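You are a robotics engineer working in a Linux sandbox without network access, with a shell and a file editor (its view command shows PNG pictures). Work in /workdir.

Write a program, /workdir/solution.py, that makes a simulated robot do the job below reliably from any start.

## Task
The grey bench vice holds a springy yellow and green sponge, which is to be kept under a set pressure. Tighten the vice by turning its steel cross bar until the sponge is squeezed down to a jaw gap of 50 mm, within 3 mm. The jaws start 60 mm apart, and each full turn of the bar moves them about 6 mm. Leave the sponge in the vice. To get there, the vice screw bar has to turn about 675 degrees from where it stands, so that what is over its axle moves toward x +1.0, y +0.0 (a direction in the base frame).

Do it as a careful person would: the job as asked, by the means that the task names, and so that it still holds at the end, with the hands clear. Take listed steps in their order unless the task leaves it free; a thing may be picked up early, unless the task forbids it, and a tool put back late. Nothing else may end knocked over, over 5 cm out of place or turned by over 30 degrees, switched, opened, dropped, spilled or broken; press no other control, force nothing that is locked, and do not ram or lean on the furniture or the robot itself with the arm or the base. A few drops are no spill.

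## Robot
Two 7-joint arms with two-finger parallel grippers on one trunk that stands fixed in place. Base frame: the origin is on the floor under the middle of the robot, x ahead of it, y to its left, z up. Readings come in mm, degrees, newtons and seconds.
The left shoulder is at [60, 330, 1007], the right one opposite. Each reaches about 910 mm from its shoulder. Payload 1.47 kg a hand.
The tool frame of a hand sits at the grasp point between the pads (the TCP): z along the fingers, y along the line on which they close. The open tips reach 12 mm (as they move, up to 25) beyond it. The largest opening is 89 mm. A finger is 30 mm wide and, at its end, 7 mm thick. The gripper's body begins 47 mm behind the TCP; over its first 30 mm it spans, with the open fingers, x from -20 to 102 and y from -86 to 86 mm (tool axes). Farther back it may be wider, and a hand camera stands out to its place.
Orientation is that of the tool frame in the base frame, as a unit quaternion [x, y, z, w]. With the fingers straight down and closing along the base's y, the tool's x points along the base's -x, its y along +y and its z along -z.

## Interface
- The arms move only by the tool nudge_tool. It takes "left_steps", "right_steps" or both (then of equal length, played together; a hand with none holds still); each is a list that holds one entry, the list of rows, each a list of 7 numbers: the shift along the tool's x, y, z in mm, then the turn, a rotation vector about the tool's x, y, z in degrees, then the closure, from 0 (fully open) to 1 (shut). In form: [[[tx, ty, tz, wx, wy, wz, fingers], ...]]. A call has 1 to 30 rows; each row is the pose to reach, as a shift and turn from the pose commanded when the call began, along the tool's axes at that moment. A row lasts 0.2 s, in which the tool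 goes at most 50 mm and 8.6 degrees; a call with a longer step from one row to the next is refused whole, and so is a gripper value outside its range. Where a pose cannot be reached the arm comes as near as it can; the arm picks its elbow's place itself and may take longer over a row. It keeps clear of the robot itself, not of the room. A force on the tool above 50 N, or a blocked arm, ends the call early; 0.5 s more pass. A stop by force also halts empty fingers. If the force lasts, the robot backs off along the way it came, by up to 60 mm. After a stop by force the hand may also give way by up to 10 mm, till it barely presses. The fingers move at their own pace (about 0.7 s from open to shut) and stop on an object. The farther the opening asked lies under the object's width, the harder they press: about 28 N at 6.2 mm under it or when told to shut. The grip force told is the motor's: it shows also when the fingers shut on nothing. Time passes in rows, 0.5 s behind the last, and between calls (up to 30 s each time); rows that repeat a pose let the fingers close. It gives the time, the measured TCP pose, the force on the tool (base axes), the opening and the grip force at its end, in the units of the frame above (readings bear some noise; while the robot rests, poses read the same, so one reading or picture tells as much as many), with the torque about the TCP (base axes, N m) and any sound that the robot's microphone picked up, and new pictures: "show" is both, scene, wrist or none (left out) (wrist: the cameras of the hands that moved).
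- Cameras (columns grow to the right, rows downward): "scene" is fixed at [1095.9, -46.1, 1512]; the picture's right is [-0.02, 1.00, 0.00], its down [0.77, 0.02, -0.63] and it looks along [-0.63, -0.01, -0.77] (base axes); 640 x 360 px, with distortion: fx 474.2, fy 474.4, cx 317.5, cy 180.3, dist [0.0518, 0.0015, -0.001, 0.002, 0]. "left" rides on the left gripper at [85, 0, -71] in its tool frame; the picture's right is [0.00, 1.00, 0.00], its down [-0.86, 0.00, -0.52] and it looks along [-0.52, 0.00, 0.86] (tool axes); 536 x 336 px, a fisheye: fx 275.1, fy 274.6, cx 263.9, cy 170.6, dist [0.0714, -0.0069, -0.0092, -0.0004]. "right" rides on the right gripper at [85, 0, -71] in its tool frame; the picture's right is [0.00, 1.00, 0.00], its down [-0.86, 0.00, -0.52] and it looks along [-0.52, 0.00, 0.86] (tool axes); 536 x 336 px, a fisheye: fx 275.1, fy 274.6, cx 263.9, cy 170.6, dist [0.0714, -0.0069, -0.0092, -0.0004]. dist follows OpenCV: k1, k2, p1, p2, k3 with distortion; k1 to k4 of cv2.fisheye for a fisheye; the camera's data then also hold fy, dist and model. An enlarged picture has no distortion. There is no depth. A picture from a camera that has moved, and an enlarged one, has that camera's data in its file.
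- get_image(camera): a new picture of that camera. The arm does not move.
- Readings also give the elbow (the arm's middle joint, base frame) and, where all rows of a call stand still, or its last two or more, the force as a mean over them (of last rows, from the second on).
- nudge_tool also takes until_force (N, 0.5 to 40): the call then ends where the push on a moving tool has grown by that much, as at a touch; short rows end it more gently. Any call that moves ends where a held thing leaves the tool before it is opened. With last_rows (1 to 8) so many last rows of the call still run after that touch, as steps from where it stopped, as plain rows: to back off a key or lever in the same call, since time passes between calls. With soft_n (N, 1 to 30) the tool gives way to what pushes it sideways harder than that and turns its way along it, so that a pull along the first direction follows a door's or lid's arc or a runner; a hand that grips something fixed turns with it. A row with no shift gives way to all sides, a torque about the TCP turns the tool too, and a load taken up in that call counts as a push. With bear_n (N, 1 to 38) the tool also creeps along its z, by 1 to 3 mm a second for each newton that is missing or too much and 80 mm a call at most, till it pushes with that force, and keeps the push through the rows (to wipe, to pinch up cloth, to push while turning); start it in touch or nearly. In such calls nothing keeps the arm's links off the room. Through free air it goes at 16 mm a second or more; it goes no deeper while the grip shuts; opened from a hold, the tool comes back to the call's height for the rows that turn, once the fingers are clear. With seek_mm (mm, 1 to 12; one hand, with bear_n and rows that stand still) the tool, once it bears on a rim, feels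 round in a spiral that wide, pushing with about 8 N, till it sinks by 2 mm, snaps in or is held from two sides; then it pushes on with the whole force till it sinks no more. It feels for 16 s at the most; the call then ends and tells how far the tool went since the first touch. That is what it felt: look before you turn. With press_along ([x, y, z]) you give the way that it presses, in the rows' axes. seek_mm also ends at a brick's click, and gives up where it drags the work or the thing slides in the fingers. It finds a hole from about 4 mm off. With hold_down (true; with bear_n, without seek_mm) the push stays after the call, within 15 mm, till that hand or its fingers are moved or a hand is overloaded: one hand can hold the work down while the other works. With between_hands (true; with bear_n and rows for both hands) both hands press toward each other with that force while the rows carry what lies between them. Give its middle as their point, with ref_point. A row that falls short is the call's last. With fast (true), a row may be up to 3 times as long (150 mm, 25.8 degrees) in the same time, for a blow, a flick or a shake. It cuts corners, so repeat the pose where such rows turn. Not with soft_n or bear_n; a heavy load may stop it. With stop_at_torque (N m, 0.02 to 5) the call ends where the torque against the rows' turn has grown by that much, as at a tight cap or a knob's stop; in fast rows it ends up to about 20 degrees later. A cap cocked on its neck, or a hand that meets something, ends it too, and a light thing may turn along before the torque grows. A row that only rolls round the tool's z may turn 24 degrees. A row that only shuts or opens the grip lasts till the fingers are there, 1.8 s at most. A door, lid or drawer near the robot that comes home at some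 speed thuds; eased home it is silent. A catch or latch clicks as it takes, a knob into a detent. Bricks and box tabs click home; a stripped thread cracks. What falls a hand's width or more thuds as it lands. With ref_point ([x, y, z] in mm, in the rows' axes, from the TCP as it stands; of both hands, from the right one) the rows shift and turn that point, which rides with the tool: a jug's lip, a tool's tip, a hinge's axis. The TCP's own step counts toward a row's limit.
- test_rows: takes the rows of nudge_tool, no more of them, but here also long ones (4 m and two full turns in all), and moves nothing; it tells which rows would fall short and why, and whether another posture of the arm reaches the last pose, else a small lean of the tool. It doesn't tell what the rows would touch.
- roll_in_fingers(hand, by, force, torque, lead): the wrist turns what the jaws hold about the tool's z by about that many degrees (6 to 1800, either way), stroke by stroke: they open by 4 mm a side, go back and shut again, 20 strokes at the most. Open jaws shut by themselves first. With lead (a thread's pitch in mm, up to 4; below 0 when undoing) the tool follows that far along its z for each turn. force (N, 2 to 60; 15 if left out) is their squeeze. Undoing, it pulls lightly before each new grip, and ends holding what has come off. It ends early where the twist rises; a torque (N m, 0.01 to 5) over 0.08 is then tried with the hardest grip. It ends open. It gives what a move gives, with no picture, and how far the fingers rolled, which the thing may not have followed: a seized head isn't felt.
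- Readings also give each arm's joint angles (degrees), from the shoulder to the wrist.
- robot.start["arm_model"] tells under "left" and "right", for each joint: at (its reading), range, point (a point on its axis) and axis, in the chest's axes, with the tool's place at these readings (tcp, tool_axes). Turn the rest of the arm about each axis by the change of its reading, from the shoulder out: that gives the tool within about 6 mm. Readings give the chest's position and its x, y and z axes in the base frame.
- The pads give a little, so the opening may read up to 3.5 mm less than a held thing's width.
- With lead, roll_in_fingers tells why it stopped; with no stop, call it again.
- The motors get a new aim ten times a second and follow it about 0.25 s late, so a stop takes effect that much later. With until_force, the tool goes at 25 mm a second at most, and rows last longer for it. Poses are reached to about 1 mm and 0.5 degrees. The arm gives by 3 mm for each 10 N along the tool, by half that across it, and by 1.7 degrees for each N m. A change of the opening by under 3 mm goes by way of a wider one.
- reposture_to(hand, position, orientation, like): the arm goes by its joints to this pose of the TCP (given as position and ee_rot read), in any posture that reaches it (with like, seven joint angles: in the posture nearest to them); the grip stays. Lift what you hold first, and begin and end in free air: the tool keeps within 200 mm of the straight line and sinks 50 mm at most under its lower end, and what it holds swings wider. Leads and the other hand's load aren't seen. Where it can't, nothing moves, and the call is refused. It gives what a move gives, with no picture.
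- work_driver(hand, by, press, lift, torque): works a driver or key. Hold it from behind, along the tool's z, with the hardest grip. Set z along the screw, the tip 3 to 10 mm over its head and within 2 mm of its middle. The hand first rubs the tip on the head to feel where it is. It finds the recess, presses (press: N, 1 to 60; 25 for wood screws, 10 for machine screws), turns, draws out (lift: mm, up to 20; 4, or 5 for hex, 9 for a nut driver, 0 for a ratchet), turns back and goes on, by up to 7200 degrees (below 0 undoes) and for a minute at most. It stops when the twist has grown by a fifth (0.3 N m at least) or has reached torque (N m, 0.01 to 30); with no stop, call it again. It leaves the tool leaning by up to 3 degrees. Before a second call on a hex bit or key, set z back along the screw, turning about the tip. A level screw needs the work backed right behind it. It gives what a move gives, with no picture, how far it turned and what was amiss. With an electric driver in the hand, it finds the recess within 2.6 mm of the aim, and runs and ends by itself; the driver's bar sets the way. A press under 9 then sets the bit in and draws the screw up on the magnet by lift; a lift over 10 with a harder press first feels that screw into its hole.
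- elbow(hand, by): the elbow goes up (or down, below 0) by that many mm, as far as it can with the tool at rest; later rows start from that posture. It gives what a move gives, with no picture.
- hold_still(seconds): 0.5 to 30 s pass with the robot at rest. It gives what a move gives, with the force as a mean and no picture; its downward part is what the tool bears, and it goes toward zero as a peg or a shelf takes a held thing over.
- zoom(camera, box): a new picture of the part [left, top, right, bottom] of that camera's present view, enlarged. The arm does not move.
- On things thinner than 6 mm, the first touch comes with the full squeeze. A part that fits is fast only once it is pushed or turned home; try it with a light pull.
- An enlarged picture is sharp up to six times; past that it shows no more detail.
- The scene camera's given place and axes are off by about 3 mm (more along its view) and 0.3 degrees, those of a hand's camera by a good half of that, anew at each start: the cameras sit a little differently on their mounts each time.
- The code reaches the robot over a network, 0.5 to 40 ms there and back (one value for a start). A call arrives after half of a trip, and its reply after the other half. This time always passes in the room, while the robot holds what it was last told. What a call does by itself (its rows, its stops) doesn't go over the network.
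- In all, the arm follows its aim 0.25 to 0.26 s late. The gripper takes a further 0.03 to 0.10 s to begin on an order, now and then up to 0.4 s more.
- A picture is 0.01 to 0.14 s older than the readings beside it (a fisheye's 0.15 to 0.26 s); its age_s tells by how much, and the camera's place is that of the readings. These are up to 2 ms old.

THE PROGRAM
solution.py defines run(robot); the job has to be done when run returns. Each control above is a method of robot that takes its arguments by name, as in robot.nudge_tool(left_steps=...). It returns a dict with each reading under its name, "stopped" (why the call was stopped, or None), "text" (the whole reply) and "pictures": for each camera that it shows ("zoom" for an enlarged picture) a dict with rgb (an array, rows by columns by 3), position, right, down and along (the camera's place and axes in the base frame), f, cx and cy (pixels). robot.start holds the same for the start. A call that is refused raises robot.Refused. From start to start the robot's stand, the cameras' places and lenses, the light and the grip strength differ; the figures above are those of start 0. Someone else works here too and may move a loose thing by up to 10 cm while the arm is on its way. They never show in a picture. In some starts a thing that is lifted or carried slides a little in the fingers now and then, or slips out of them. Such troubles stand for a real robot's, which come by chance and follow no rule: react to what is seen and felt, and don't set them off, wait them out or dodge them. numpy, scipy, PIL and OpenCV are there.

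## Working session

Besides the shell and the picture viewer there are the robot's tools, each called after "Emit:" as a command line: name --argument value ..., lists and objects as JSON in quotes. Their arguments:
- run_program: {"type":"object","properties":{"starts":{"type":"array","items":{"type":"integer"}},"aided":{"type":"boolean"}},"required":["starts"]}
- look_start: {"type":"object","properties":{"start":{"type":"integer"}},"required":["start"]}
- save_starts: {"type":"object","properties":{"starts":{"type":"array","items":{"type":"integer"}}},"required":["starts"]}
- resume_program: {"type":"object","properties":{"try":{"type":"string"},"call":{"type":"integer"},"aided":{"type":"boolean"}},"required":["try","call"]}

Start 0 reads:
time: 0.0
left_position: [434.5, 159.3, 1026.1]
left_ee_rot: [0.0, 1.0, 0.0, 0.0]
left_force: [-0.4, 0.5, -0.1]
left_moment: [0.01, 0.0, 0.03]
left_opening: 88.8
left_grip_force: 0.0
left_joint angles: [39.7, -13.3, -13.7, 120.7, -3.3, 72.2, -152.7]
left_elbow: [55.8, 351.4, 1304.4]
right_position: [544.2, -265.1, 992.0]
right_ee_rot: [0.0, 1.0, 0.0, 0.0]
right_force: [-1.0, 0.6, -0.1]
right_moment: [0.01, -0.05, -0.01]
right_opening: 88.7
right_grip_force: 0.2
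right_joint angles: [-70.0, 25.6, 89.6, 108.4, -26.8, 73.3, -152.2]
right_elbow: [154.0, -429.7, 1270.3]
chest position: [0.0, 0.0, 1006.9]
chest axes: [[1.0, -0.0002, 0.0], [0.0002, 1.0, 0.0], [0.0, 0.0, 1.0]]
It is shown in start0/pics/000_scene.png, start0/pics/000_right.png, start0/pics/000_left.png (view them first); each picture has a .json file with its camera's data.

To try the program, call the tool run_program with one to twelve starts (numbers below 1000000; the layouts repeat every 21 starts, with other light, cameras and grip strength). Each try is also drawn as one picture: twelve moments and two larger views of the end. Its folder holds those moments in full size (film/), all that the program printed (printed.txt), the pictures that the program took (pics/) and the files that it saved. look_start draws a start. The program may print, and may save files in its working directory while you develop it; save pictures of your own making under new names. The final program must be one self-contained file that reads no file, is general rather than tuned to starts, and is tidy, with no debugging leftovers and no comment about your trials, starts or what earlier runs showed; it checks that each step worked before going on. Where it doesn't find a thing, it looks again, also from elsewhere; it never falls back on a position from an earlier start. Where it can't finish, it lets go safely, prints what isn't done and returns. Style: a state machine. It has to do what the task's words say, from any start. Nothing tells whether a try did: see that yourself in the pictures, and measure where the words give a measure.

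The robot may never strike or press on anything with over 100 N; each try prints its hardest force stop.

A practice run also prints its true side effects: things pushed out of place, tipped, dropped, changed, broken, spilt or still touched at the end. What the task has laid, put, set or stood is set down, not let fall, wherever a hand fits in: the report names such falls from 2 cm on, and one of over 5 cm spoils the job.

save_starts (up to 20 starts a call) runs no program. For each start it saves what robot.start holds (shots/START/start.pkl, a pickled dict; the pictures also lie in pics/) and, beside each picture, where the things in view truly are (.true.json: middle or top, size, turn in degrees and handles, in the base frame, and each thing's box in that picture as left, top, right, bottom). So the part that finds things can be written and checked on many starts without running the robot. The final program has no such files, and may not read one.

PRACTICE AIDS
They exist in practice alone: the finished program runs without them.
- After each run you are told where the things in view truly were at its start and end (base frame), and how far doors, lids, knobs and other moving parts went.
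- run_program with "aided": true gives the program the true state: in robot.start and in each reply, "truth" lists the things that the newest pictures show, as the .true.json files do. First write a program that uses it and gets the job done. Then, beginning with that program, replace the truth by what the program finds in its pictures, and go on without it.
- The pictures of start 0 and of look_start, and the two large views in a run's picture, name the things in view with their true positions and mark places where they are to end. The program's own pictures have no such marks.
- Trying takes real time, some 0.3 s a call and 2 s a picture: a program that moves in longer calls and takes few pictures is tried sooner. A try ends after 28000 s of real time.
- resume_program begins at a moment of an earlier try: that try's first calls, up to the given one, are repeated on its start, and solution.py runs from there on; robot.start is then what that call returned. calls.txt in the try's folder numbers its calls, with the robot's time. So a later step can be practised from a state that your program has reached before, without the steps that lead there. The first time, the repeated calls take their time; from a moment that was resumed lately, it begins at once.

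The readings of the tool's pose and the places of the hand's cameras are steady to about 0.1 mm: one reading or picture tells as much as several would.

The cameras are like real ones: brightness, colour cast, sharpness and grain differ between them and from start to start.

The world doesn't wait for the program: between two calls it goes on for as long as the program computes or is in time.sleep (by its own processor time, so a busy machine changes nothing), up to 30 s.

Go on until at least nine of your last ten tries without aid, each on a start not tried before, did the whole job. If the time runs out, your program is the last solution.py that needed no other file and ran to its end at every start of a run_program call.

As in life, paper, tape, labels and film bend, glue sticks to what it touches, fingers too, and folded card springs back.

```bash
cd /workdir; ls -laR . | head -50; cat start0/pics/*.json
```

```text
.:
total 16
drwxr-xr-x  4 agent agent 4096 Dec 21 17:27 .
drwxr-xr-x 22 root  root  4096 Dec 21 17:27 ..
drwxr-xr-x  2 agent agent 4096 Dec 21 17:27 pics
drwxr-xr-x  3 agent agent 4096 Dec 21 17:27 start0

./pics:
total 8
drwxr-xr-x 2 agent agent 4096 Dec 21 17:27 .
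drwxr-xr-x 4 agent agent 4096 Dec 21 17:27 ..

./start0:
total 12
drwxr-xr-x 3 agent agent 4096 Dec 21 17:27 .
drwxr-xr-x 4 agent agent 4096 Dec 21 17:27 ..
drwxr-xr-x 2 agent agent 4096 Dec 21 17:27 pics

./start0/pics:
total 700
drwxr-xr-x 2 agent agent   4096 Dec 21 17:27 .
drwxr-xr-x 3 agent agent   4096 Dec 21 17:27 ..
-rw-r--r-- 1 agent agent    272 Jan  1  1970 000_left.json
-rw-r--r-- 1 agent agent 212577 Jan  1  1970 000_left.png
-rw-r--r-- 1 agent agent    270 Jan  1  1970 000_right.json
-rw-r--r-- 1 agent agent 202844 Jan  1  1970 000_right.png
-rw-r--r-- 1 agent agent    273 Jan  1  1970 000_scene.json
-rw-r--r-- 1 agent agent 278092 Jan  1  1970 000_scene.png
{"position": [348.5, 159.6, 1097.3], "right": [0.0018, 1.0, 0.0006], "down": [0.8561, -0.0018, 0.5168], "along": [0.5168, -0.0004, -0.8561], "f": 275.1, "cx": 263.9, "cy": 170.6, "fy": 274.6, "dist": [0.0714, -0.0069, -0.0092, -0.0004], "model": "fisheye", "age_s": 0.195}{"position": [459.7, -265.3, 1062.6], "right": [0.0017, 1.0, 0.0004], "down": [0.8559, -0.0017, 0.517], "along": [0.517, -0.0006, -0.8559], "f": 275.1, "cx": 263.9, "cy": 170.6, "fy": 274.6, "dist": [0.0714, -0.0069, -0.0092, -0.0004], "model": "fisheye", "age_s": 0.21}{"position": [1095.9, -46.1, 1512.0], "right": [-0.0199, 0.9998, 0.0], "down": [0.7725, 0.0154, -0.6349], "along": [-0.6348, -0.0127, -0.7726], "f": 474.2, "cx": 317.5, "cy": 180.3, "fy": 474.4, "dist": [0.0518, 0.0015, -0.001, 0.002, 0], "model": "radial", "age_s": 0.094}
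```

View /workdir/start0/pics/000_scene.png

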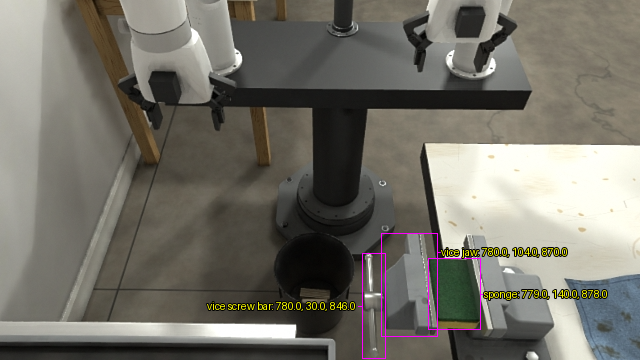

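View /workdir/start0/pics/000_right.png

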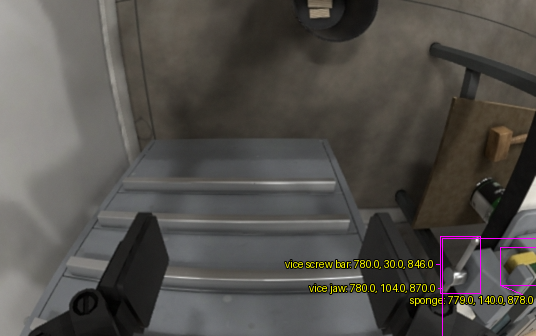

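View /workdir/start0/pics/000_left.png

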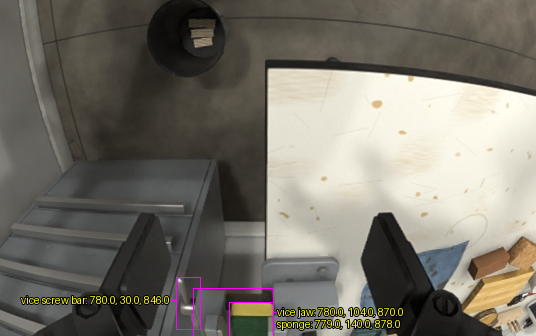

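Emit:
save_starts --starts '[0,1,2,3,4,5,6,7,8,9,10,11,12,13,14,15,16,17,18,19]'

```text
shots/0: start.pkl, pics/000_scene.true.json, pics/000_right.true.json, pics/000_left.true.json
shots/1: start.pkl, pics/000_scene.true.json, pics/000_right.true.json, pics/000_left.true.json
shots/2: start.pkl, pics/000_scene.true.json, pics/000_right.true.json, pics/000_left.true.json
shots/3: start.pkl, pics/000_scene.true.json, pics/000_right.true.json, pics/000_left.true.json
shots/4: start.pkl, pics/000_scene.true.json, pics/000_right.true.json, pics/000_left.true.json
shots/5: start.pkl, pics/000_scene.true.json, pics/000_right.true.json, pics/000_left.true.json
shots/6: start.pkl, pics/000_scene.true.json, pics/000_right.true.json, pics/000_left.true.json
shots/7: start.pkl, pics/000_scene.true.json, pics/000_right.true.json, pics/000_left.true.json
shots/8: start.pkl, pics/000_scene.true.json, pics/000_right.true.json, pics/000_left.true.json
shots/9: start.pkl, pics/000_scene.true.json, pics/000_right.true.json, pics/000_left.true.json
shots/10: start.pkl, pics/000_scene.true.json, pics/000_right.true.json, pics/000_left.true.json
shots/11: start.pkl, pics/000_scene.true.json, pics/000_right.true.json, pics/000_left.true.json
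shots/12: start.pkl, pics/000_scene.true.json, pics/000_right.true.json, pics/000_left.true.json
shots/13: start.pkl, pics/000_scene.true.json, pics/000_right.true.json, pics/000_left.true.json
shots/14: start.pkl, pics/000_scene.true.json, pics/000_right.true.json, pics/000_left.true.json
shots/15: start.pkl, pics/000_scene.true.json, pics/000_right.true.json, pics/000_left.true.json
shots/16: start.pkl, pics/000_scene.true.json, pics/000_right.true.json, pics/000_left.true.json
shots/17: start.pkl, pics/000_scene.true.json, pics/000_right.true.json, pics/000_left.true.json
shots/18: start.pkl, pics/000_scene.true.json, pics/000_right.true.json, pics/000_left.true.json
shots/19: start.pkl, pics/000_scene.true.json, pics/000_right.true.json, pics/000_left.true.json
```

Emit:
save_starts --starts '[20]'

```text
shots/20: start.pkl, pics/000_scene.true.json, pics/000_right.true.json, pics/000_left.true.json
```

```bash
cd /workdir; ls shots/0 shots/0/pics; cat shots/0/pics/000_scene.true.json; echo; python3 -c "
import pickle,numpy as np
d=pickle.load(open('shots/0/start.pkl','rb'))
for k,v in d.items():
    if k=='pictures':
        for c,p in v.items(): print(c,{a:(b if a!='rgb' else b.shape) for a,b in p.items()})
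    else: print(k,repr(v))
"; nproc; free -g; python3 -c "import cv2,scipy,sys;print(cv2.__version__,scipy.__version__,sys.version)"; pip list 2>/dev/null
```

```text
shots/0:
pics
start.pkl

shots/0/pics:
000_left.json
000_left.png
000_left.true.json
000_right.json
000_right.png
000_right.true.json
000_scene.json
000_scene.png
000_scene.true.json
{"time_s": 0.0, "things": [{"name": "vice screw bar", "centre": [780.0, 30.0, 846.0], "handles": [[780.0, 28.0, 846.0]], "moves": "turns", "axis": [0.0, -1.0, 0.0], "pivot": [780.0, 46.0, 846.0], "now": 3600.0, "shut_open": [0.0, 4680.0], "box": [362, 253, 385, 358]}, {"name": "sponge", "centre": [779.0, 140.0, 878.0], "corners": [[823.0, 109.0, 891.0], [824.0, 169.0, 891.0], [734.0, 170.0, 891.0], [734.0, 110.0, 891.0]], "top_z": 894.0, "box": [428, 258, 480, 329]}, {"name": "vice jaw", "centre": [780.0, 104.0, 870.0], "moves": "slides", "axis": [0.0, -1.0, 0.0], "now": 60.0, "shut_open": [0.0, 80.0], "box": [381, 233, 437, 336]}]}
stopped None
text 'time: 0.0\nleft_position: [434.5, 159.3, 1026.1]\nleft_ee_rot: [0.0, 1.0, 0.0, 0.0]\nleft_force: [-0.4, 0.5, -0.1]\nleft_moment: [0.01, 0.0, 0.03]\nleft_opening: 88.8\nleft_grip_force: 0.0\nleft_joint angles: [39.7, -13.3, -13.7, 120.7, -3.3, 72.2, -152.7]\nleft_elbow: [55.8, 351.4, 1304.4]\nright_position: [544.2, -265.1, 992.0]\nright_ee_rot: [0.0, 1.0, 0.0, 0.0]\nright_force: [-1.0, 0.6, -0.1]\nright_moment: [0.01, -0.05, -0.01]\nright_opening: 88.7\nright_grip_force: 0.2\nright_joint angles: [-70.0, 25.6, 89.6, 108.4, -26.8, 73.3, -152.2]\nright_elbow: [154.0, -429.7, 1270.3]\nchest position: [0.0, 0.0, 1006.9]\nchest axes: [[1.0, -0.0002, 0.0], [0.0002, 1.0, 0.0], [0.0, 0.0, 1.0]]'
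time 0.0
left_position [434.5, 159.3, 1026.1]
left_ee_rot [0.0, 1.0, 0.0, 0.0]
left_force [-0.4, 0.5, -0.1]
left_moment [0.01, 0.0, 0.03]
left_opening 88.8
left_grip_force 0.0
left_joint angles [39.7, -13.3, -13.7, 120.7, -3.3, 72.2, -152.7]
left_elbow [55.8, 351.4, 1304.4]
right_position [544.2, -265.1, 992.0]
right_ee_rot [0.0, 1.0, 0.0, 0.0]
right_force [-1.0, 0.6, -0.1]
right_moment [0.01, -0.05, -0.01]
right_opening 88.7
right_grip_force 0.2
right_joint angles [-70.0, 25.6, 89.6, 108.4, -26.8, 73.3, -152.2]
right_elbow [154.0, -429.7, 1270.3]
chest position [0.0, 0.0, 1006.9]
chest axes [[1.0, -0.0002, 0.0], [0.0002, 1.0, 0.0], [0.0, 0.0, 1.0]]
scene {'position': array([1095.9,  -46.1, 1512. ]), 'right': array([-0.0199,  0.9998,  0.    ]), 'down': array([ 0.7725,  0.0154, -0.6349]), 'along': array([-0.6348, -0.0127, -0.7726]), 'f': 474.2, 'cx': 317.5, 'cy': 180.3, 'fy': 474.4, 'dist': array([ 0.0518,  0.0015, -0.001 ,  0.002 ,  0.    ]), 'model': 'radial', 'age_s': 0.094, 'rgb': (360, 640, 3)}
right {'position': array([ 459.7, -265.3, 1062.6]), 'right': array([1.7e-03, 1.0e+00, 4.0e-04]), 'down': array([ 0.8559, -0.0017,  0.517 ]), 'along': array([ 5.170e-01, -6.000e-04, -8.559e-01]), 'f': 275.1, 'cx': 263.9, 'cy': 170.6, 'fy': 274.6, 'dist': array([ 0.0714, -0.0069, -0.0092, -0.0004]), 'model': 'fisheye', 'age_s': 0.21, 'rgb': (336, 536, 3)}
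left {'position': array([ 348.5,  159.6, 1097.3]), 'right': array([1.8e-03, 1.0e+00, 6.0e-04]), 'down': array([ 0.8561, -0.0018,  0.5168]), 'along': array([ 5.168e-01, -4.000e-04, -8.561e-01]), 'f': 275.1, 'cx': 263.9, 'cy': 170.6, 'fy': 274.6, 'dist': array([ 0.0714, -0.0069, -0.0092, -0.0004]), 'model': 'fisheye', 'age_s': 0.195, 'rgb': (336, 536, 3)}
arm_model {'left': {'at': [39.72, -13.31, -13.73, 120.72, -3.29, 72.25, -152.66], 'range': [[-175.0, 175.0], [-116.0, 118.0], [-175.0, 175.0], [-3.0, 181.0], [-175.0, 175.0], [-95.0, 178.0], [-175.0, 175.0]], 'point': [[60.0, 330.0, 0.0], [60.0, 330.0, 0.0], [8.1, 373.1, 285.1], [54.3, 351.0, 296.9], [367.0, 194.2, 266.1], [367.0, 194.2, 266.1], [434.5, 159.3, 169.1]], 'axis': [[0.0, 0.0, -1.0], [0.639, 0.7692, 0.0], [0.1771, -0.1471, -0.9731], [0.4431, 0.8948, -0.0546], [-0.846, 0.4375, 0.3049], [0.4594, 0.8882, 0.0], [-0.0001, 0.0, 1.0]], 'slides': [False, False, False, False, False, False, False], 'tcp': [434.5, 159.3, 19.4], 'tool_axes': [[-1.0, 0.0002, -0.0001], [0.0002, 1.0, 0.0], [0.0001, 0.0, -1.0]]}, 'right': {'at': [-70.04, 25.55, 89.57, 108.39, -26.78, 73.26, -152.24], 'range': [[-175.0, 175.0], [-116.0, 118.0], [-175.0, 175.0], [-3.0, 181.0], [-175.0, 175.0], [-95.0, 178.0], [-175.0, 175.0]], 'point': [[60.0, -330.0, 0.0], [60.0, -330.0, 0.0], [103.1, -448.8, 264.3], [152.6, -431.2, 264.2], [476.8, -300.2, 231.9], [476.8, -300.2, 231.9], [544.1, -264.8, 134.9]], 'axis': [[0.0, 0.0, 1.0], [0.94, 0.3413, 0.0], [0.1472, -0.4055, 0.9022], [-0.3009, 0.8505, 0.4314], [0.8476, 0.4458, -0.2877], [-0.4655, 0.885, -0.0002], [0.0004, 0.0, -1.0]], 'slides': [False, False, False, False, False, False, False], 'tcp': [544.1, -264.8, -14.9], 'tool_axes': [[-1.0, 0.0003, -0.0004], [0.0003, 1.0, 0.0], [0.0004, 0.0, -1.0]]}}
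2
               total        used        free      shared  buff/cache   available
Mem:               3           0           3           0           0           3
Swap:              0           0           0
4.12.0 1.16.1 3.13.15 (main, Aug  5 2026, 12:25:43) [GCC 15.3.0]
```

```bash
cd /workdir; python3 -c "
import pickle,json,numpy as np,cv2
ims=[]
for s in range(21):
    d=pickle.load(open(f'shots/{s}/start.pkl','rb'))
    t=json.load(open(f'shots/{s}/pics/000_scene.true.json'))
    print(s,json.dumps(t))
    print('   ',d['left_position'],d['right_position'],d['pictures']['scene']['position'],d['pictures']['scene']['along'])
    im=d['pictures']['scene']['rgb'][:,:,::-1].copy()
    cv2.putText(im,str(s),(5,25),0,0.9,(0,0,255),2)
    ims.append(im)
ims+= [np.zeros_like(ims[0])]*3
for k in range(4):
    cv2.imwrite(f'sheet{k}.png',np.vstack([np.hstack(ims[k*6+r*2:k*6+r*2+2]) for r in range(3)]))
"
```

```text
0 {"time_s": 0.0, "things": [{"name": "vice screw bar", "centre": [780.0, 30.0, 846.0], "handles": [[780.0, 28.0, 846.0]], "moves": "turns", "axis": [0.0, -1.0, 0.0], "pivot": [780.0, 46.0, 846.0], "now": 3600.0, "shut_open": [0.0, 4680.0], "box": [362, 253, 385, 358]}, {"name": "sponge", "centre": [779.0, 140.0, 878.0], "corners": [[823.0, 109.0, 891.0], [824.0, 169.0, 891.0], [734.0, 170.0, 891.0], [734.0, 110.0, 891.0]], "top_z": 894.0, "box": [428, 258, 480, 329]}, {"name": "vice jaw", "centre": [780.0, 104.0, 870.0], "moves": "slides", "axis": [0.0, -1.0, 0.0], "now": 60.0, "shut_open": [0.0, 80.0], "box": [381, 233, 437, 336]}]}
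    [434.5, 159.3, 1026.1] [544.2, -265.1, 992.0] [1095.9  -46.1 1512. ] [-0.6348 -0.0127 -0.7726]
1 {"time_s": 0.0, "things": [{"name": "vice screw bar", "centre": [730.0, -70.0, 846.0], "handles": [[730.0, -72.0, 846.0]], "moves": "turns", "axis": [0.0, -1.0, 0.0], "pivot": [730.0, -54.0, 846.0], "now": 3600.0, "shut_open": [0.0, 4680.0], "box": [377, 286, 490, 340]}, {"name": "sponge", "centre": [729.0, 40.0, 878.0], "corners": [[773.0, 9.0, 891.0], [774.0, 69.0, 891.0], [684.0, 70.0, 891.0], [684.0, 10.0, 891.0]], "top_z": 894.0, "box": [427, 216, 495, 254]}, {"name": "vice jaw", "centre": [730.0, 4.0, 870.0], "moves": "slides", "axis": [0.0, -1.0, 0.0], "now": 60.0, "shut_open": [0.0, 80.0], "box": [401, 224, 508, 318]}]}
    [427.2, 178.1, 1070.8] [415.7, -203.5, 1057.6] [ 784.5 -496.  1449.1] [-0.368   0.6524 -0.6625]
2 {"time_s": 0.0, "things": [{"name": "vice screw bar", "centre": [730.0, -20.0, 846.0], "handles": [[730.0, -22.0, 846.0]], "moves": "turns", "axis": [0.0, -1.0, 0.0], "pivot": [730.0, -4.0, 846.0], "now": 3600.0, "shut_open": [0.0, 4680.0], "box": [342, 262, 381, 357]}, {"name": "sponge", "centre": [729.0, 90.0, 878.0], "corners": [[773.0, 59.0, 891.0], [774.0, 119.0, 891.0], [684.0, 120.0, 891.0], [684.0, 60.0, 891.0]], "top_z": 894.0, "box": [412, 244, 476, 314]}, {"name": "vice jaw", "centre": [730.0, 54.0, 870.0], "moves": "slides", "axis": [0.0, -1.0, 0.0], "now": 60.0, "shut_open": [0.0, 80.0], "box": [366, 223, 462, 331]}]}
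    [420.8, 192.9, 1077.9] [409.1, -216.6, 1077.1] [1153.5 -169.  1381.4] [-0.7967  0.1611 -0.5825]
3 {"time_s": 0.0, "things": [{"name": "vice screw bar", "centre": [780.0, 30.0, 846.0], "handles": [[780.0, 28.0, 846.0]], "moves": "turns", "axis": [0.0, -1.0, 0.0], "pivot": [780.0, 46.0, 846.0], "now": 3600.0, "shut_open": [0.0, 4680.0], "box": [390, 272, 498, 307]}, {"name": "sponge", "centre": [779.0, 140.0, 878.0], "corners": [[823.0, 109.0, 891.0], [824.0, 169.0, 891.0], [734.0, 170.0, 891.0], [734.0, 110.0, 891.0]], "top_z": 894.0, "box": [423, 205, 487, 254]}, {"name": "vice jaw", "centre": [780.0, 104.0, 870.0], "moves": "slides", "axis": [0.0, -1.0, 0.0], "now": 60.0, "shut_open": [0.0, 80.0], "box": [408, 212, 504, 292]}]}
    [416.1, 202.9, 1086.0] [437.2, -150.8, 1049.2] [ 774.9 -512.9 1428.3] [-0.2817  0.7571 -0.5895]
4 {"time_s": 0.0, "things": [{"name": "vice screw bar", "centre": [730.0, -70.0, 846.0], "handles": [[730.0, -72.0, 846.0]], "moves": "turns", "axis": [0.0, -1.0, 0.0], "pivot": [730.0, -54.0, 846.0], "now": 3600.0, "shut_open": [0.0, 4680.0], "box": [383, 264, 480, 335]}, {"name": "sponge", "centre": [729.0, 40.0, 878.0], "corners": [[773.0, 9.0, 891.0], [774.0, 69.0, 891.0], [684.0, 70.0, 891.0], [684.0, 10.0, 891.0]], "top_z": 894.0, "box": [448, 211, 516, 276]}, {"name": "vice jaw", "centre": [730.0, 4.0, 870.0], "moves": "slides", "axis": [0.0, -1.0, 0.0], "now": 60.0, "shut_open": [0.0, 80.0], "box": [415, 208, 515, 311]}, {"name": "blue shop rag", "centre": [751.0, 356.0, 801.0], "corners": [[855.0, 275.0, 802.0], [829.0, 467.0, 802.0], [633.0, 443.0, 801.0], [660.0, 250.0, 801.0]], "top_z": 804.0, "box": [496, 151, 637, 243]}]}
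    [431.1, 168.5, 1026.8] [396.4, -239.1, 1039.4] [ 935.2 -480.9 1400.8] [-0.569   0.5389 -0.6212]
5 {"time_s": 0.0, "things": [{"name": "vice screw bar", "centre": [730.0, -20.0, 846.0], "handles": [[730.0, -22.0, 846.0]], "moves": "turns", "axis": [0.0, -1.0, 0.0], "pivot": [730.0, -4.0, 846.0], "now": 3600.0, "shut_open": [0.0, 4680.0], "box": [183, 272, 264, 357]}, {"name": "sponge", "centre": [729.0, 90.0, 878.0], "corners": [[773.0, 59.0, 891.0], [774.0, 119.0, 891.0], [684.0, 120.0, 891.0], [684.0, 60.0, 891.0]], "top_z": 894.0, "box": [243, 304, 314, 361]}, {"name": "vice jaw", "centre": [730.0, 54.0, 870.0], "moves": "slides", "axis": [0.0, -1.0, 0.0], "now": 60.0, "shut_open": [0.0, 80.0], "box": [206, 269, 293, 361]}]}
    [438.7, 147.4, 1058.0] [426.4, -180.5, 1072.1] [ 908.1  285.2 1503.4] [-0.5328 -0.3982 -0.7467]
6 {"time_s": 0.0, "things": [{"name": "vice screw bar", "centre": [780.0, 30.0, 846.0], "handles": [[780.0, 28.0, 846.0]], "moves": "turns", "axis": [0.0, -1.0, 0.0], "pivot": [780.0, 46.0, 846.0], "now": 3600.0, "shut_open": [0.0, 4680.0], "box": [334, 243, 354, 312]}, {"name": "sponge", "centre": [779.0, 140.0, 878.0], "corners": [[823.0, 109.0, 891.0], [824.0, 169.0, 891.0], [734.0, 170.0, 891.0], [734.0, 110.0, 891.0]], "top_z": 894.0, "box": [376, 237, 413, 286]}, {"name": "vice jaw", "centre": [780.0, 104.0, 870.0], "moves": "slides", "axis": [0.0, -1.0, 0.0], "now": 60.0, "shut_open": [0.0, 80.0], "box": [348, 225, 388, 293]}]}
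    [454.6, 198.9, 1067.3] [438.5, -148.0, 1024.8] [1199.7 -105.3 1831.2] [-0.5634  0.0979 -0.8204]
7 {"time_s": 0.0, "things": [{"name": "vice screw bar", "centre": [730.0, -70.0, 846.0], "handles": [[730.0, -72.0, 846.0]], "moves": "turns", "axis": [0.0, -1.0, 0.0], "pivot": [730.0, -54.0, 846.0], "now": 3600.0, "shut_open": [0.0, 4680.0], "box": [386, 265, 491, 290]}, {"name": "sponge", "centre": [729.0, 40.0, 878.0], "corners": [[773.0, 9.0, 891.0], [774.0, 69.0, 891.0], [684.0, 70.0, 891.0], [684.0, 10.0, 891.0]], "top_z": 894.0, "box": [410, 197, 467, 234]}, {"name": "vice jaw", "centre": [730.0, 4.0, 870.0], "moves": "slides", "axis": [0.0, -1.0, 0.0], "now": 60.0, "shut_open": [0.0, 80.0], "box": [398, 209, 490, 279]}]}
    [371.6, 123.5, 1079.1] [387.3, -253.2, 1069.9] [ 616.1 -591.4 1474.6] [-0.1236  0.7578 -0.6407]
8 {"time_s": 0.0, "things": [{"name": "vice screw bar", "centre": [730.0, -20.0, 846.0], "handles": [[730.0, -22.0, 846.0]], "moves": "turns", "axis": [0.0, -1.0, 0.0], "pivot": [730.0, -4.0, 846.0], "now": 3600.0, "shut_open": [0.0, 4680.0], "box": [287, 269, 309, 361]}, {"name": "sponge", "centre": [729.0, 90.0, 878.0], "corners": [[773.0, 59.0, 891.0], [774.0, 119.0, 891.0], [684.0, 120.0, 891.0], [684.0, 60.0, 891.0]], "top_z": 894.0, "box": [348, 279, 393, 354]}, {"name": "vice jaw", "centre": [730.0, 54.0, 870.0], "moves": "slides", "axis": [0.0, -1.0, 0.0], "now": 60.0, "shut_open": [0.0, 80.0], "box": [306, 253, 351, 358]}]}
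    [430.9, 168.4, 1069.6] [415.2, -204.3, 1085.9] [1032.1   39.  1521.9] [-0.6404 -0.0562 -0.766 ]
9 {"time_s": 0.0, "things": [{"name": "vice screw bar", "centre": [780.0, 30.0, 846.0], "handles": [[780.0, 28.0, 846.0]], "moves": "turns", "axis": [0.0, -1.0, 0.0], "pivot": [780.0, 46.0, 846.0], "now": 3600.0, "shut_open": [0.0, 4680.0], "box": [404, 266, 517, 313]}, {"name": "sponge", "centre": [779.0, 140.0, 878.0], "corners": [[823.0, 109.0, 891.0], [824.0, 169.0, 891.0], [734.0, 170.0, 891.0], [734.0, 110.0, 891.0]], "top_z": 894.0, "box": [455, 207, 517, 259]}, {"name": "vice jaw", "centre": [780.0, 104.0, 870.0], "moves": "slides", "axis": [0.0, -1.0, 0.0], "now": 60.0, "shut_open": [0.0, 80.0], "box": [427, 207, 531, 296]}]}
    [409.2, 216.1, 1063.7] [365.3, -141.7, 1080.7] [ 880.7 -532.6 1338.9] [-0.4544  0.7368 -0.5006]
10 {"time_s": 0.0, "things": [{"name": "vice screw bar", "centre": [730.0, -70.0, 846.0], "handles": [[730.0, -72.0, 846.0]], "moves": "turns", "axis": [0.0, -1.0, 0.0], "pivot": [730.0, -54.0, 846.0], "now": 3600.0, "shut_open": [0.0, 4680.0], "box": [379, 256, 444, 320]}, {"name": "sponge", "centre": [729.0, 40.0, 878.0], "corners": [[773.0, 9.0, 891.0], [774.0, 69.0, 891.0], [684.0, 70.0, 891.0], [684.0, 11.0, 891.0]], "top_z": 894.0, "box": [445, 216, 510, 269]}, {"name": "vice jaw", "centre": [730.0, 5.0, 870.0], "moves": "slides", "axis": [0.0, -1.0, 0.0], "now": 60.0, "shut_open": [0.0, 80.0], "box": [408, 209, 498, 309]}, {"name": "blue shop rag", "centre": [751.0, 357.0, 801.0], "corners": [[854.0, 275.0, 802.0], [829.0, 467.0, 802.0], [633.0, 443.0, 801.0], [659.0, 250.0, 801.0]], "top_z": 804.0, "box": [512, 167, 647, 269]}]}
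    [426.9, 178.5, 1011.0] [538.9, -323.1, 991.9] [1026.3 -441.4 1439.1] [-0.642   0.421  -0.6407]
11 {"time_s": 0.0, "things": [{"name": "vice screw bar", "centre": [730.0, -20.0, 846.0], "handles": [[730.0, -22.0, 846.0]], "moves": "turns", "axis": [0.0, -1.0, 0.0], "pivot": [730.0, -4.0, 846.0], "now": 3600.0, "shut_open": [0.0, 4680.0], "box": [387, 257, 439, 354]}, {"name": "sponge", "centre": [729.0, 90.0, 878.0], "corners": [[773.0, 59.0, 891.0], [774.0, 119.0, 891.0], [684.0, 120.0, 891.0], [684.0, 60.0, 891.0]], "top_z": 894.0, "box": [454, 237, 517, 304]}, {"name": "vice jaw", "centre": [730.0, 54.0, 870.0], "moves": "slides", "axis": [0.0, -1.0, 0.0], "now": 60.0, "shut_open": [0.0, 80.0], "box": [412, 225, 492, 324]}, {"name": "top tool cabinet drawer", "centre": [956.0, -420.0, 838.0], "handles": [[804.0, -420.0, 912.0]], "moves": "slides", "axis": [-1.0, 0.0, 0.0], "now": 0.0, "shut_open": [0.0, 375.0], "box": [340, 350, 375, 361]}]}
    [441.7, 138.5, 1058.0] [557.8, -299.7, 997.5] [ 993.6 -263.3 1543.6] [-0.5989  0.2041 -0.7744]
12 {"time_s": 0.0, "things": [{"name": "vice screw bar", "centre": [730.0, -70.0, 846.0], "handles": [[730.0, -72.0, 846.0]], "moves": "turns", "axis": [0.0, -1.0, 0.0], "pivot": [730.0, -54.0, 846.0], "now": 3600.0, "shut_open": [0.0, 4680.0], "box": [360, 258, 411, 357]}, {"name": "sponge", "centre": [729.0, 40.0, 878.0], "corners": [[773.0, 9.0, 891.0], [774.0, 69.0, 891.0], [684.0, 70.0, 891.0], [684.0, 10.0, 891.0]], "top_z": 894.0, "box": [428, 236, 493, 305]}, {"name": "vice jaw", "centre": [730.0, 4.0, 870.0], "moves": "slides", "axis": [0.0, -1.0, 0.0], "now": 60.0, "shut_open": [0.0, 80.0], "box": [384, 222, 465, 327]}, {"name": "blue shop rag", "centre": [751.0, 356.0, 801.0], "corners": [[855.0, 275.0, 802.0], [829.0,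 467.0, 802.0], [633.0, 443.0, 801.0], [660.0, 250.0, 801.0]], "top_z": 804.0, "box": [532, 196, 648, 328]}]}
    [441.2, 139.9, 999.3] [390.8, -248.3, 1086.2] [1038.1 -281.  1477.6] [-0.6556  0.2205 -0.7222]
13 {"time_s": 0.0, "things": [{"name": "vice screw bar", "centre": [730.0, -20.0, 846.0], "handles": [[730.0, -22.0, 846.0]], "moves": "turns", "axis": [0.0, -1.0, 0.0], "pivot": [730.0, -4.0, 846.0], "now": 3600.0, "shut_open": [0.0, 4680.0], "box": [358, 260, 410, 357]}, {"name": "sponge", "centre": [729.0, 90.0, 878.0], "corners": [[773.0, 59.0, 891.0], [774.0, 119.0, 891.0], [684.0, 120.0, 891.0], [684.0, 60.0, 891.0]], "top_z": 894.0, "box": [431, 236, 499, 307]}, {"name": "vice jaw", "centre": [730.0, 54.0, 870.0], "moves": "slides", "axis": [0.0, -1.0, 0.0], "now": 60.0, "shut_open": [0.0, 80.0], "box": [384, 218, 468, 329]}]}
    [429.1, 173.8, 1064.2] [417.1, -200.7, 1036.6] [1107.4 -218.2 1382.4] [-0.7637  0.2199 -0.607 ]
14 {"time_s": 0.0, "things": [{"name": "vice screw bar", "centre": [730.0, -70.0, 846.0], "handles": [[730.0, -72.0, 846.0]], "moves": "turns", "axis": [0.0, -1.0, 0.0], "pivot": [730.0, -54.0, 846.0], "now": 3600.0, "shut_open": [0.0, 4680.0], "box": [375, 257, 455, 311]}, {"name": "sponge", "centre": [729.0, 40.0, 878.0], "corners": [[773.0, 9.0, 891.0], [774.0, 69.0, 891.0], [684.0, 70.0, 891.0], [684.0, 10.0, 891.0]], "top_z": 894.0, "box": [444, 207, 510, 268]}, {"name": "vice jaw", "centre": [730.0, 4.0, 870.0], "moves": "slides", "axis": [0.0, -1.0, 0.0], "now": 60.0, "shut_open": [0.0, 80.0], "box": [407, 200, 507, 303]}]}
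    [453.1, 94.0, 1046.5] [458.1, -262.4, 1008.9] [ 993.9 -510.9 1330.7] [-0.6277  0.5705 -0.5297]
15 {"time_s": 0.0, "things": [{"name": "vice screw bar", "centre": [730.0, -20.0, 846.0], "handles": [[730.0, -22.0, 846.0]], "moves": "turns", "axis": [0.0, -1.0, 0.0], "pivot": [730.0, -4.0, 846.0], "now": 3600.0, "shut_open": [0.0, 4680.0], "box": [327, 234, 349, 332]}, {"name": "sponge", "centre": [729.0, 90.0, 878.0], "corners": [[773.0, 59.0, 891.0], [774.0, 119.0, 891.0], [684.0, 120.0, 891.0], [684.0, 60.0, 891.0]], "top_z": 894.0, "box": [385, 230, 437, 296]}, {"name": "vice jaw", "centre": [730.0, 54.0, 870.0], "moves": "slides", "axis": [0.0, -1.0, 0.0], "now": 60.0, "shut_open": [0.0, 80.0], "box": [345, 209, 398, 304]}, {"name": "blue shop rag", "centre": [751.0, 406.0, 801.0], "corners": [[855.0, 325.0, 802.0], [829.0, 517.0, 802.0], [633.0, 493.0, 801.0], [660.0, 300.0, 801.0]], "top_z": 804.0, "box": [514, 219, 649, 352]}]}
    [484.7, 224.4, 990.8] [537.3, -265.0, 981.5] [1069.9  -80.9 1521.8] [-0.6285  0.0582 -0.7757]
16 {"time_s": 0.0, "things": [{"name": "vice screw bar", "centre": [730.0, -70.0, 846.0], "handles": [[730.0, -72.0, 846.0]], "moves": "turns", "axis": [0.0, -1.0, 0.0], "pivot": [730.0, -54.0, 846.0], "now": 3600.0, "shut_open": [0.0, 4680.0], "box": [229, 233, 281, 332]}, {"name": "sponge", "centre": [729.0, 40.0, 878.0], "corners": [[773.0, 9.0, 891.0], [774.0, 69.0, 891.0], [684.0, 70.0, 891.0], [684.0, 10.0, 891.0]], "top_z": 894.0, "box": [293, 257, 353, 336]}, {"name": "vice jaw", "centre": [730.0, 4.0, 870.0], "moves": "slides", "axis": [0.0, -1.0, 0.0], "now": 60.0, "shut_open": [0.0, 80.0], "box": [257, 225, 319, 328]}, {"name": "blue shop rag", "centre": [751.0, 356.0, 801.0], "corners": [[855.0, 275.0, 802.0], [829.0, 467.0, 802.0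], [633.0, 443.0, 801.0], [660.0, 250.0, 801.0]], "top_z": 804.0, "box": [467, 323, 616, 365]}]}
    [446.6, 122.2, 1005.4] [559.1, -264.6, 988.0] [ 972.3  115.9 1515.7] [-0.5448 -0.2098 -0.8119]
17 {"time_s": 0.0, "things": [{"name": "vice screw bar", "centre": [730.0, -20.0, 846.0], "handles": [[730.0, -22.0, 846.0]], "moves": "turns", "axis": [0.0, -1.0, 0.0], "pivot": [730.0, -4.0, 846.0], "now": 3600.0, "shut_open": [0.0, 4680.0], "box": [301, 245, 323, 354]}, {"name": "sponge", "centre": [729.0, 90.0, 878.0], "corners": [[773.0, 59.0, 891.0], [774.0, 119.0, 891.0], [684.0, 120.0, 891.0], [684.0, 60.0, 891.0]], "top_z": 894.0, "box": [365, 245, 419, 318]}, {"name": "vice jaw", "centre": [730.0, 54.0, 870.0], "moves": "slides", "axis": [0.0, -1.0, 0.0], "now": 60.0, "shut_open": [0.0, 80.0], "box": [322, 220, 373, 327]}]}
    [433.8, 161.2, 1018.9] [435.2, -157.1, 992.0] [1040.9  -24.8 1462. ] [-0.6488  0.0298 -0.7604]
18 {"time_s": 0.0, "things": [{"name": "vice screw bar", "centre": [730.0, -70.0, 846.0], "handles": [[730.0, -72.0, 846.0]], "moves": "turns", "axis": [0.0, -1.0, 0.0], "pivot": [730.0, -54.0, 846.0], "now": 3600.0, "shut_open": [0.0, 4680.0], "box": [210, 239, 267, 321]}, {"name": "vice jaw", "centre": [730.0, 4.0, 870.0], "moves": "slides", "axis": [0.0, -1.0, 0.0], "now": 60.0, "shut_open": [0.0, 80.0], "box": [242, 212, 331, 324]}, {"name": "sponge", "centre": [729.0, 40.0, 878.0], "corners": [[773.0, 9.0, 891.0], [774.0, 69.0, 891.0], [684.0, 70.0, 891.0], [684.0, 10.0, 891.0]], "top_z": 894.0, "box": [281, 244, 338, 320]}]}
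    [438.2, 149.4, 1057.2] [572.0, -251.5, 989.8] [1142.4  194.6 1338.8] [-0.7751 -0.2891 -0.5618]
19 {"time_s": 0.0, "things": [{"name": "vice screw bar", "centre": [730.0, -20.0, 846.0], "handles": [[730.0, -22.0, 846.0]], "moves": "turns", "axis": [0.0, -1.0, 0.0], "pivot": [730.0, -4.0, 846.0], "now": 3600.0, "shut_open": [0.0, 4680.0], "box": [291, 255, 314, 360]}, {"name": "sponge", "centre": [729.0, 90.0, 878.0], "corners": [[773.0, 59.0, 891.0], [774.0, 119.0, 891.0], [684.0, 120.0, 891.0], [684.0, 60.0, 891.0]], "top_z": 894.0, "box": [358, 255, 410, 330]}, {"name": "vice jaw", "centre": [730.0, 54.0, 870.0], "moves": "slides", "axis": [0.0, -1.0, 0.0], "now": 60.0, "shut_open": [0.0, 80.0], "box": [313, 228, 360, 334]}]}
    [440.3, 142.6, 1064.2] [481.0, -168.1, 977.2] [1107.4   25.8 1407.9] [-0.7451 -0.0395 -0.6657]
20 {"time_s": 0.0, "things": [{"name": "vice screw bar", "centre": [730.0, -20.0, 846.0], "handles": [[730.0, -22.0, 846.0]], "moves": "turns", "axis": [0.0, -1.0, 0.0], "pivot": [730.0, -4.0, 846.0], "now": 3600.0, "shut_open": [0.0, 4680.0], "box": [185, 253, 265, 340]}, {"name": "sponge", "centre": [729.0, 90.0, 878.0], "corners": [[773.0, 59.0, 891.0], [774.0, 119.0, 891.0], [684.0, 120.0, 891.0], [684.0, 60.0, 891.0]], "top_z": 894.0, "box": [247, 283, 318, 361]}, {"name": "vice jaw", "centre": [730.0, 54.0, 870.0], "moves": "slides", "axis": [0.0, -1.0, 0.0], "now": 60.0, "shut_open": [0.0, 80.0], "box": [210, 247, 297, 347]}]}
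    [441.0, 140.6, 1054.8] [433.9, -161.4, 1011.2] [ 926.7  280.  1470.4] [-0.5425 -0.3831 -0.7476]
```

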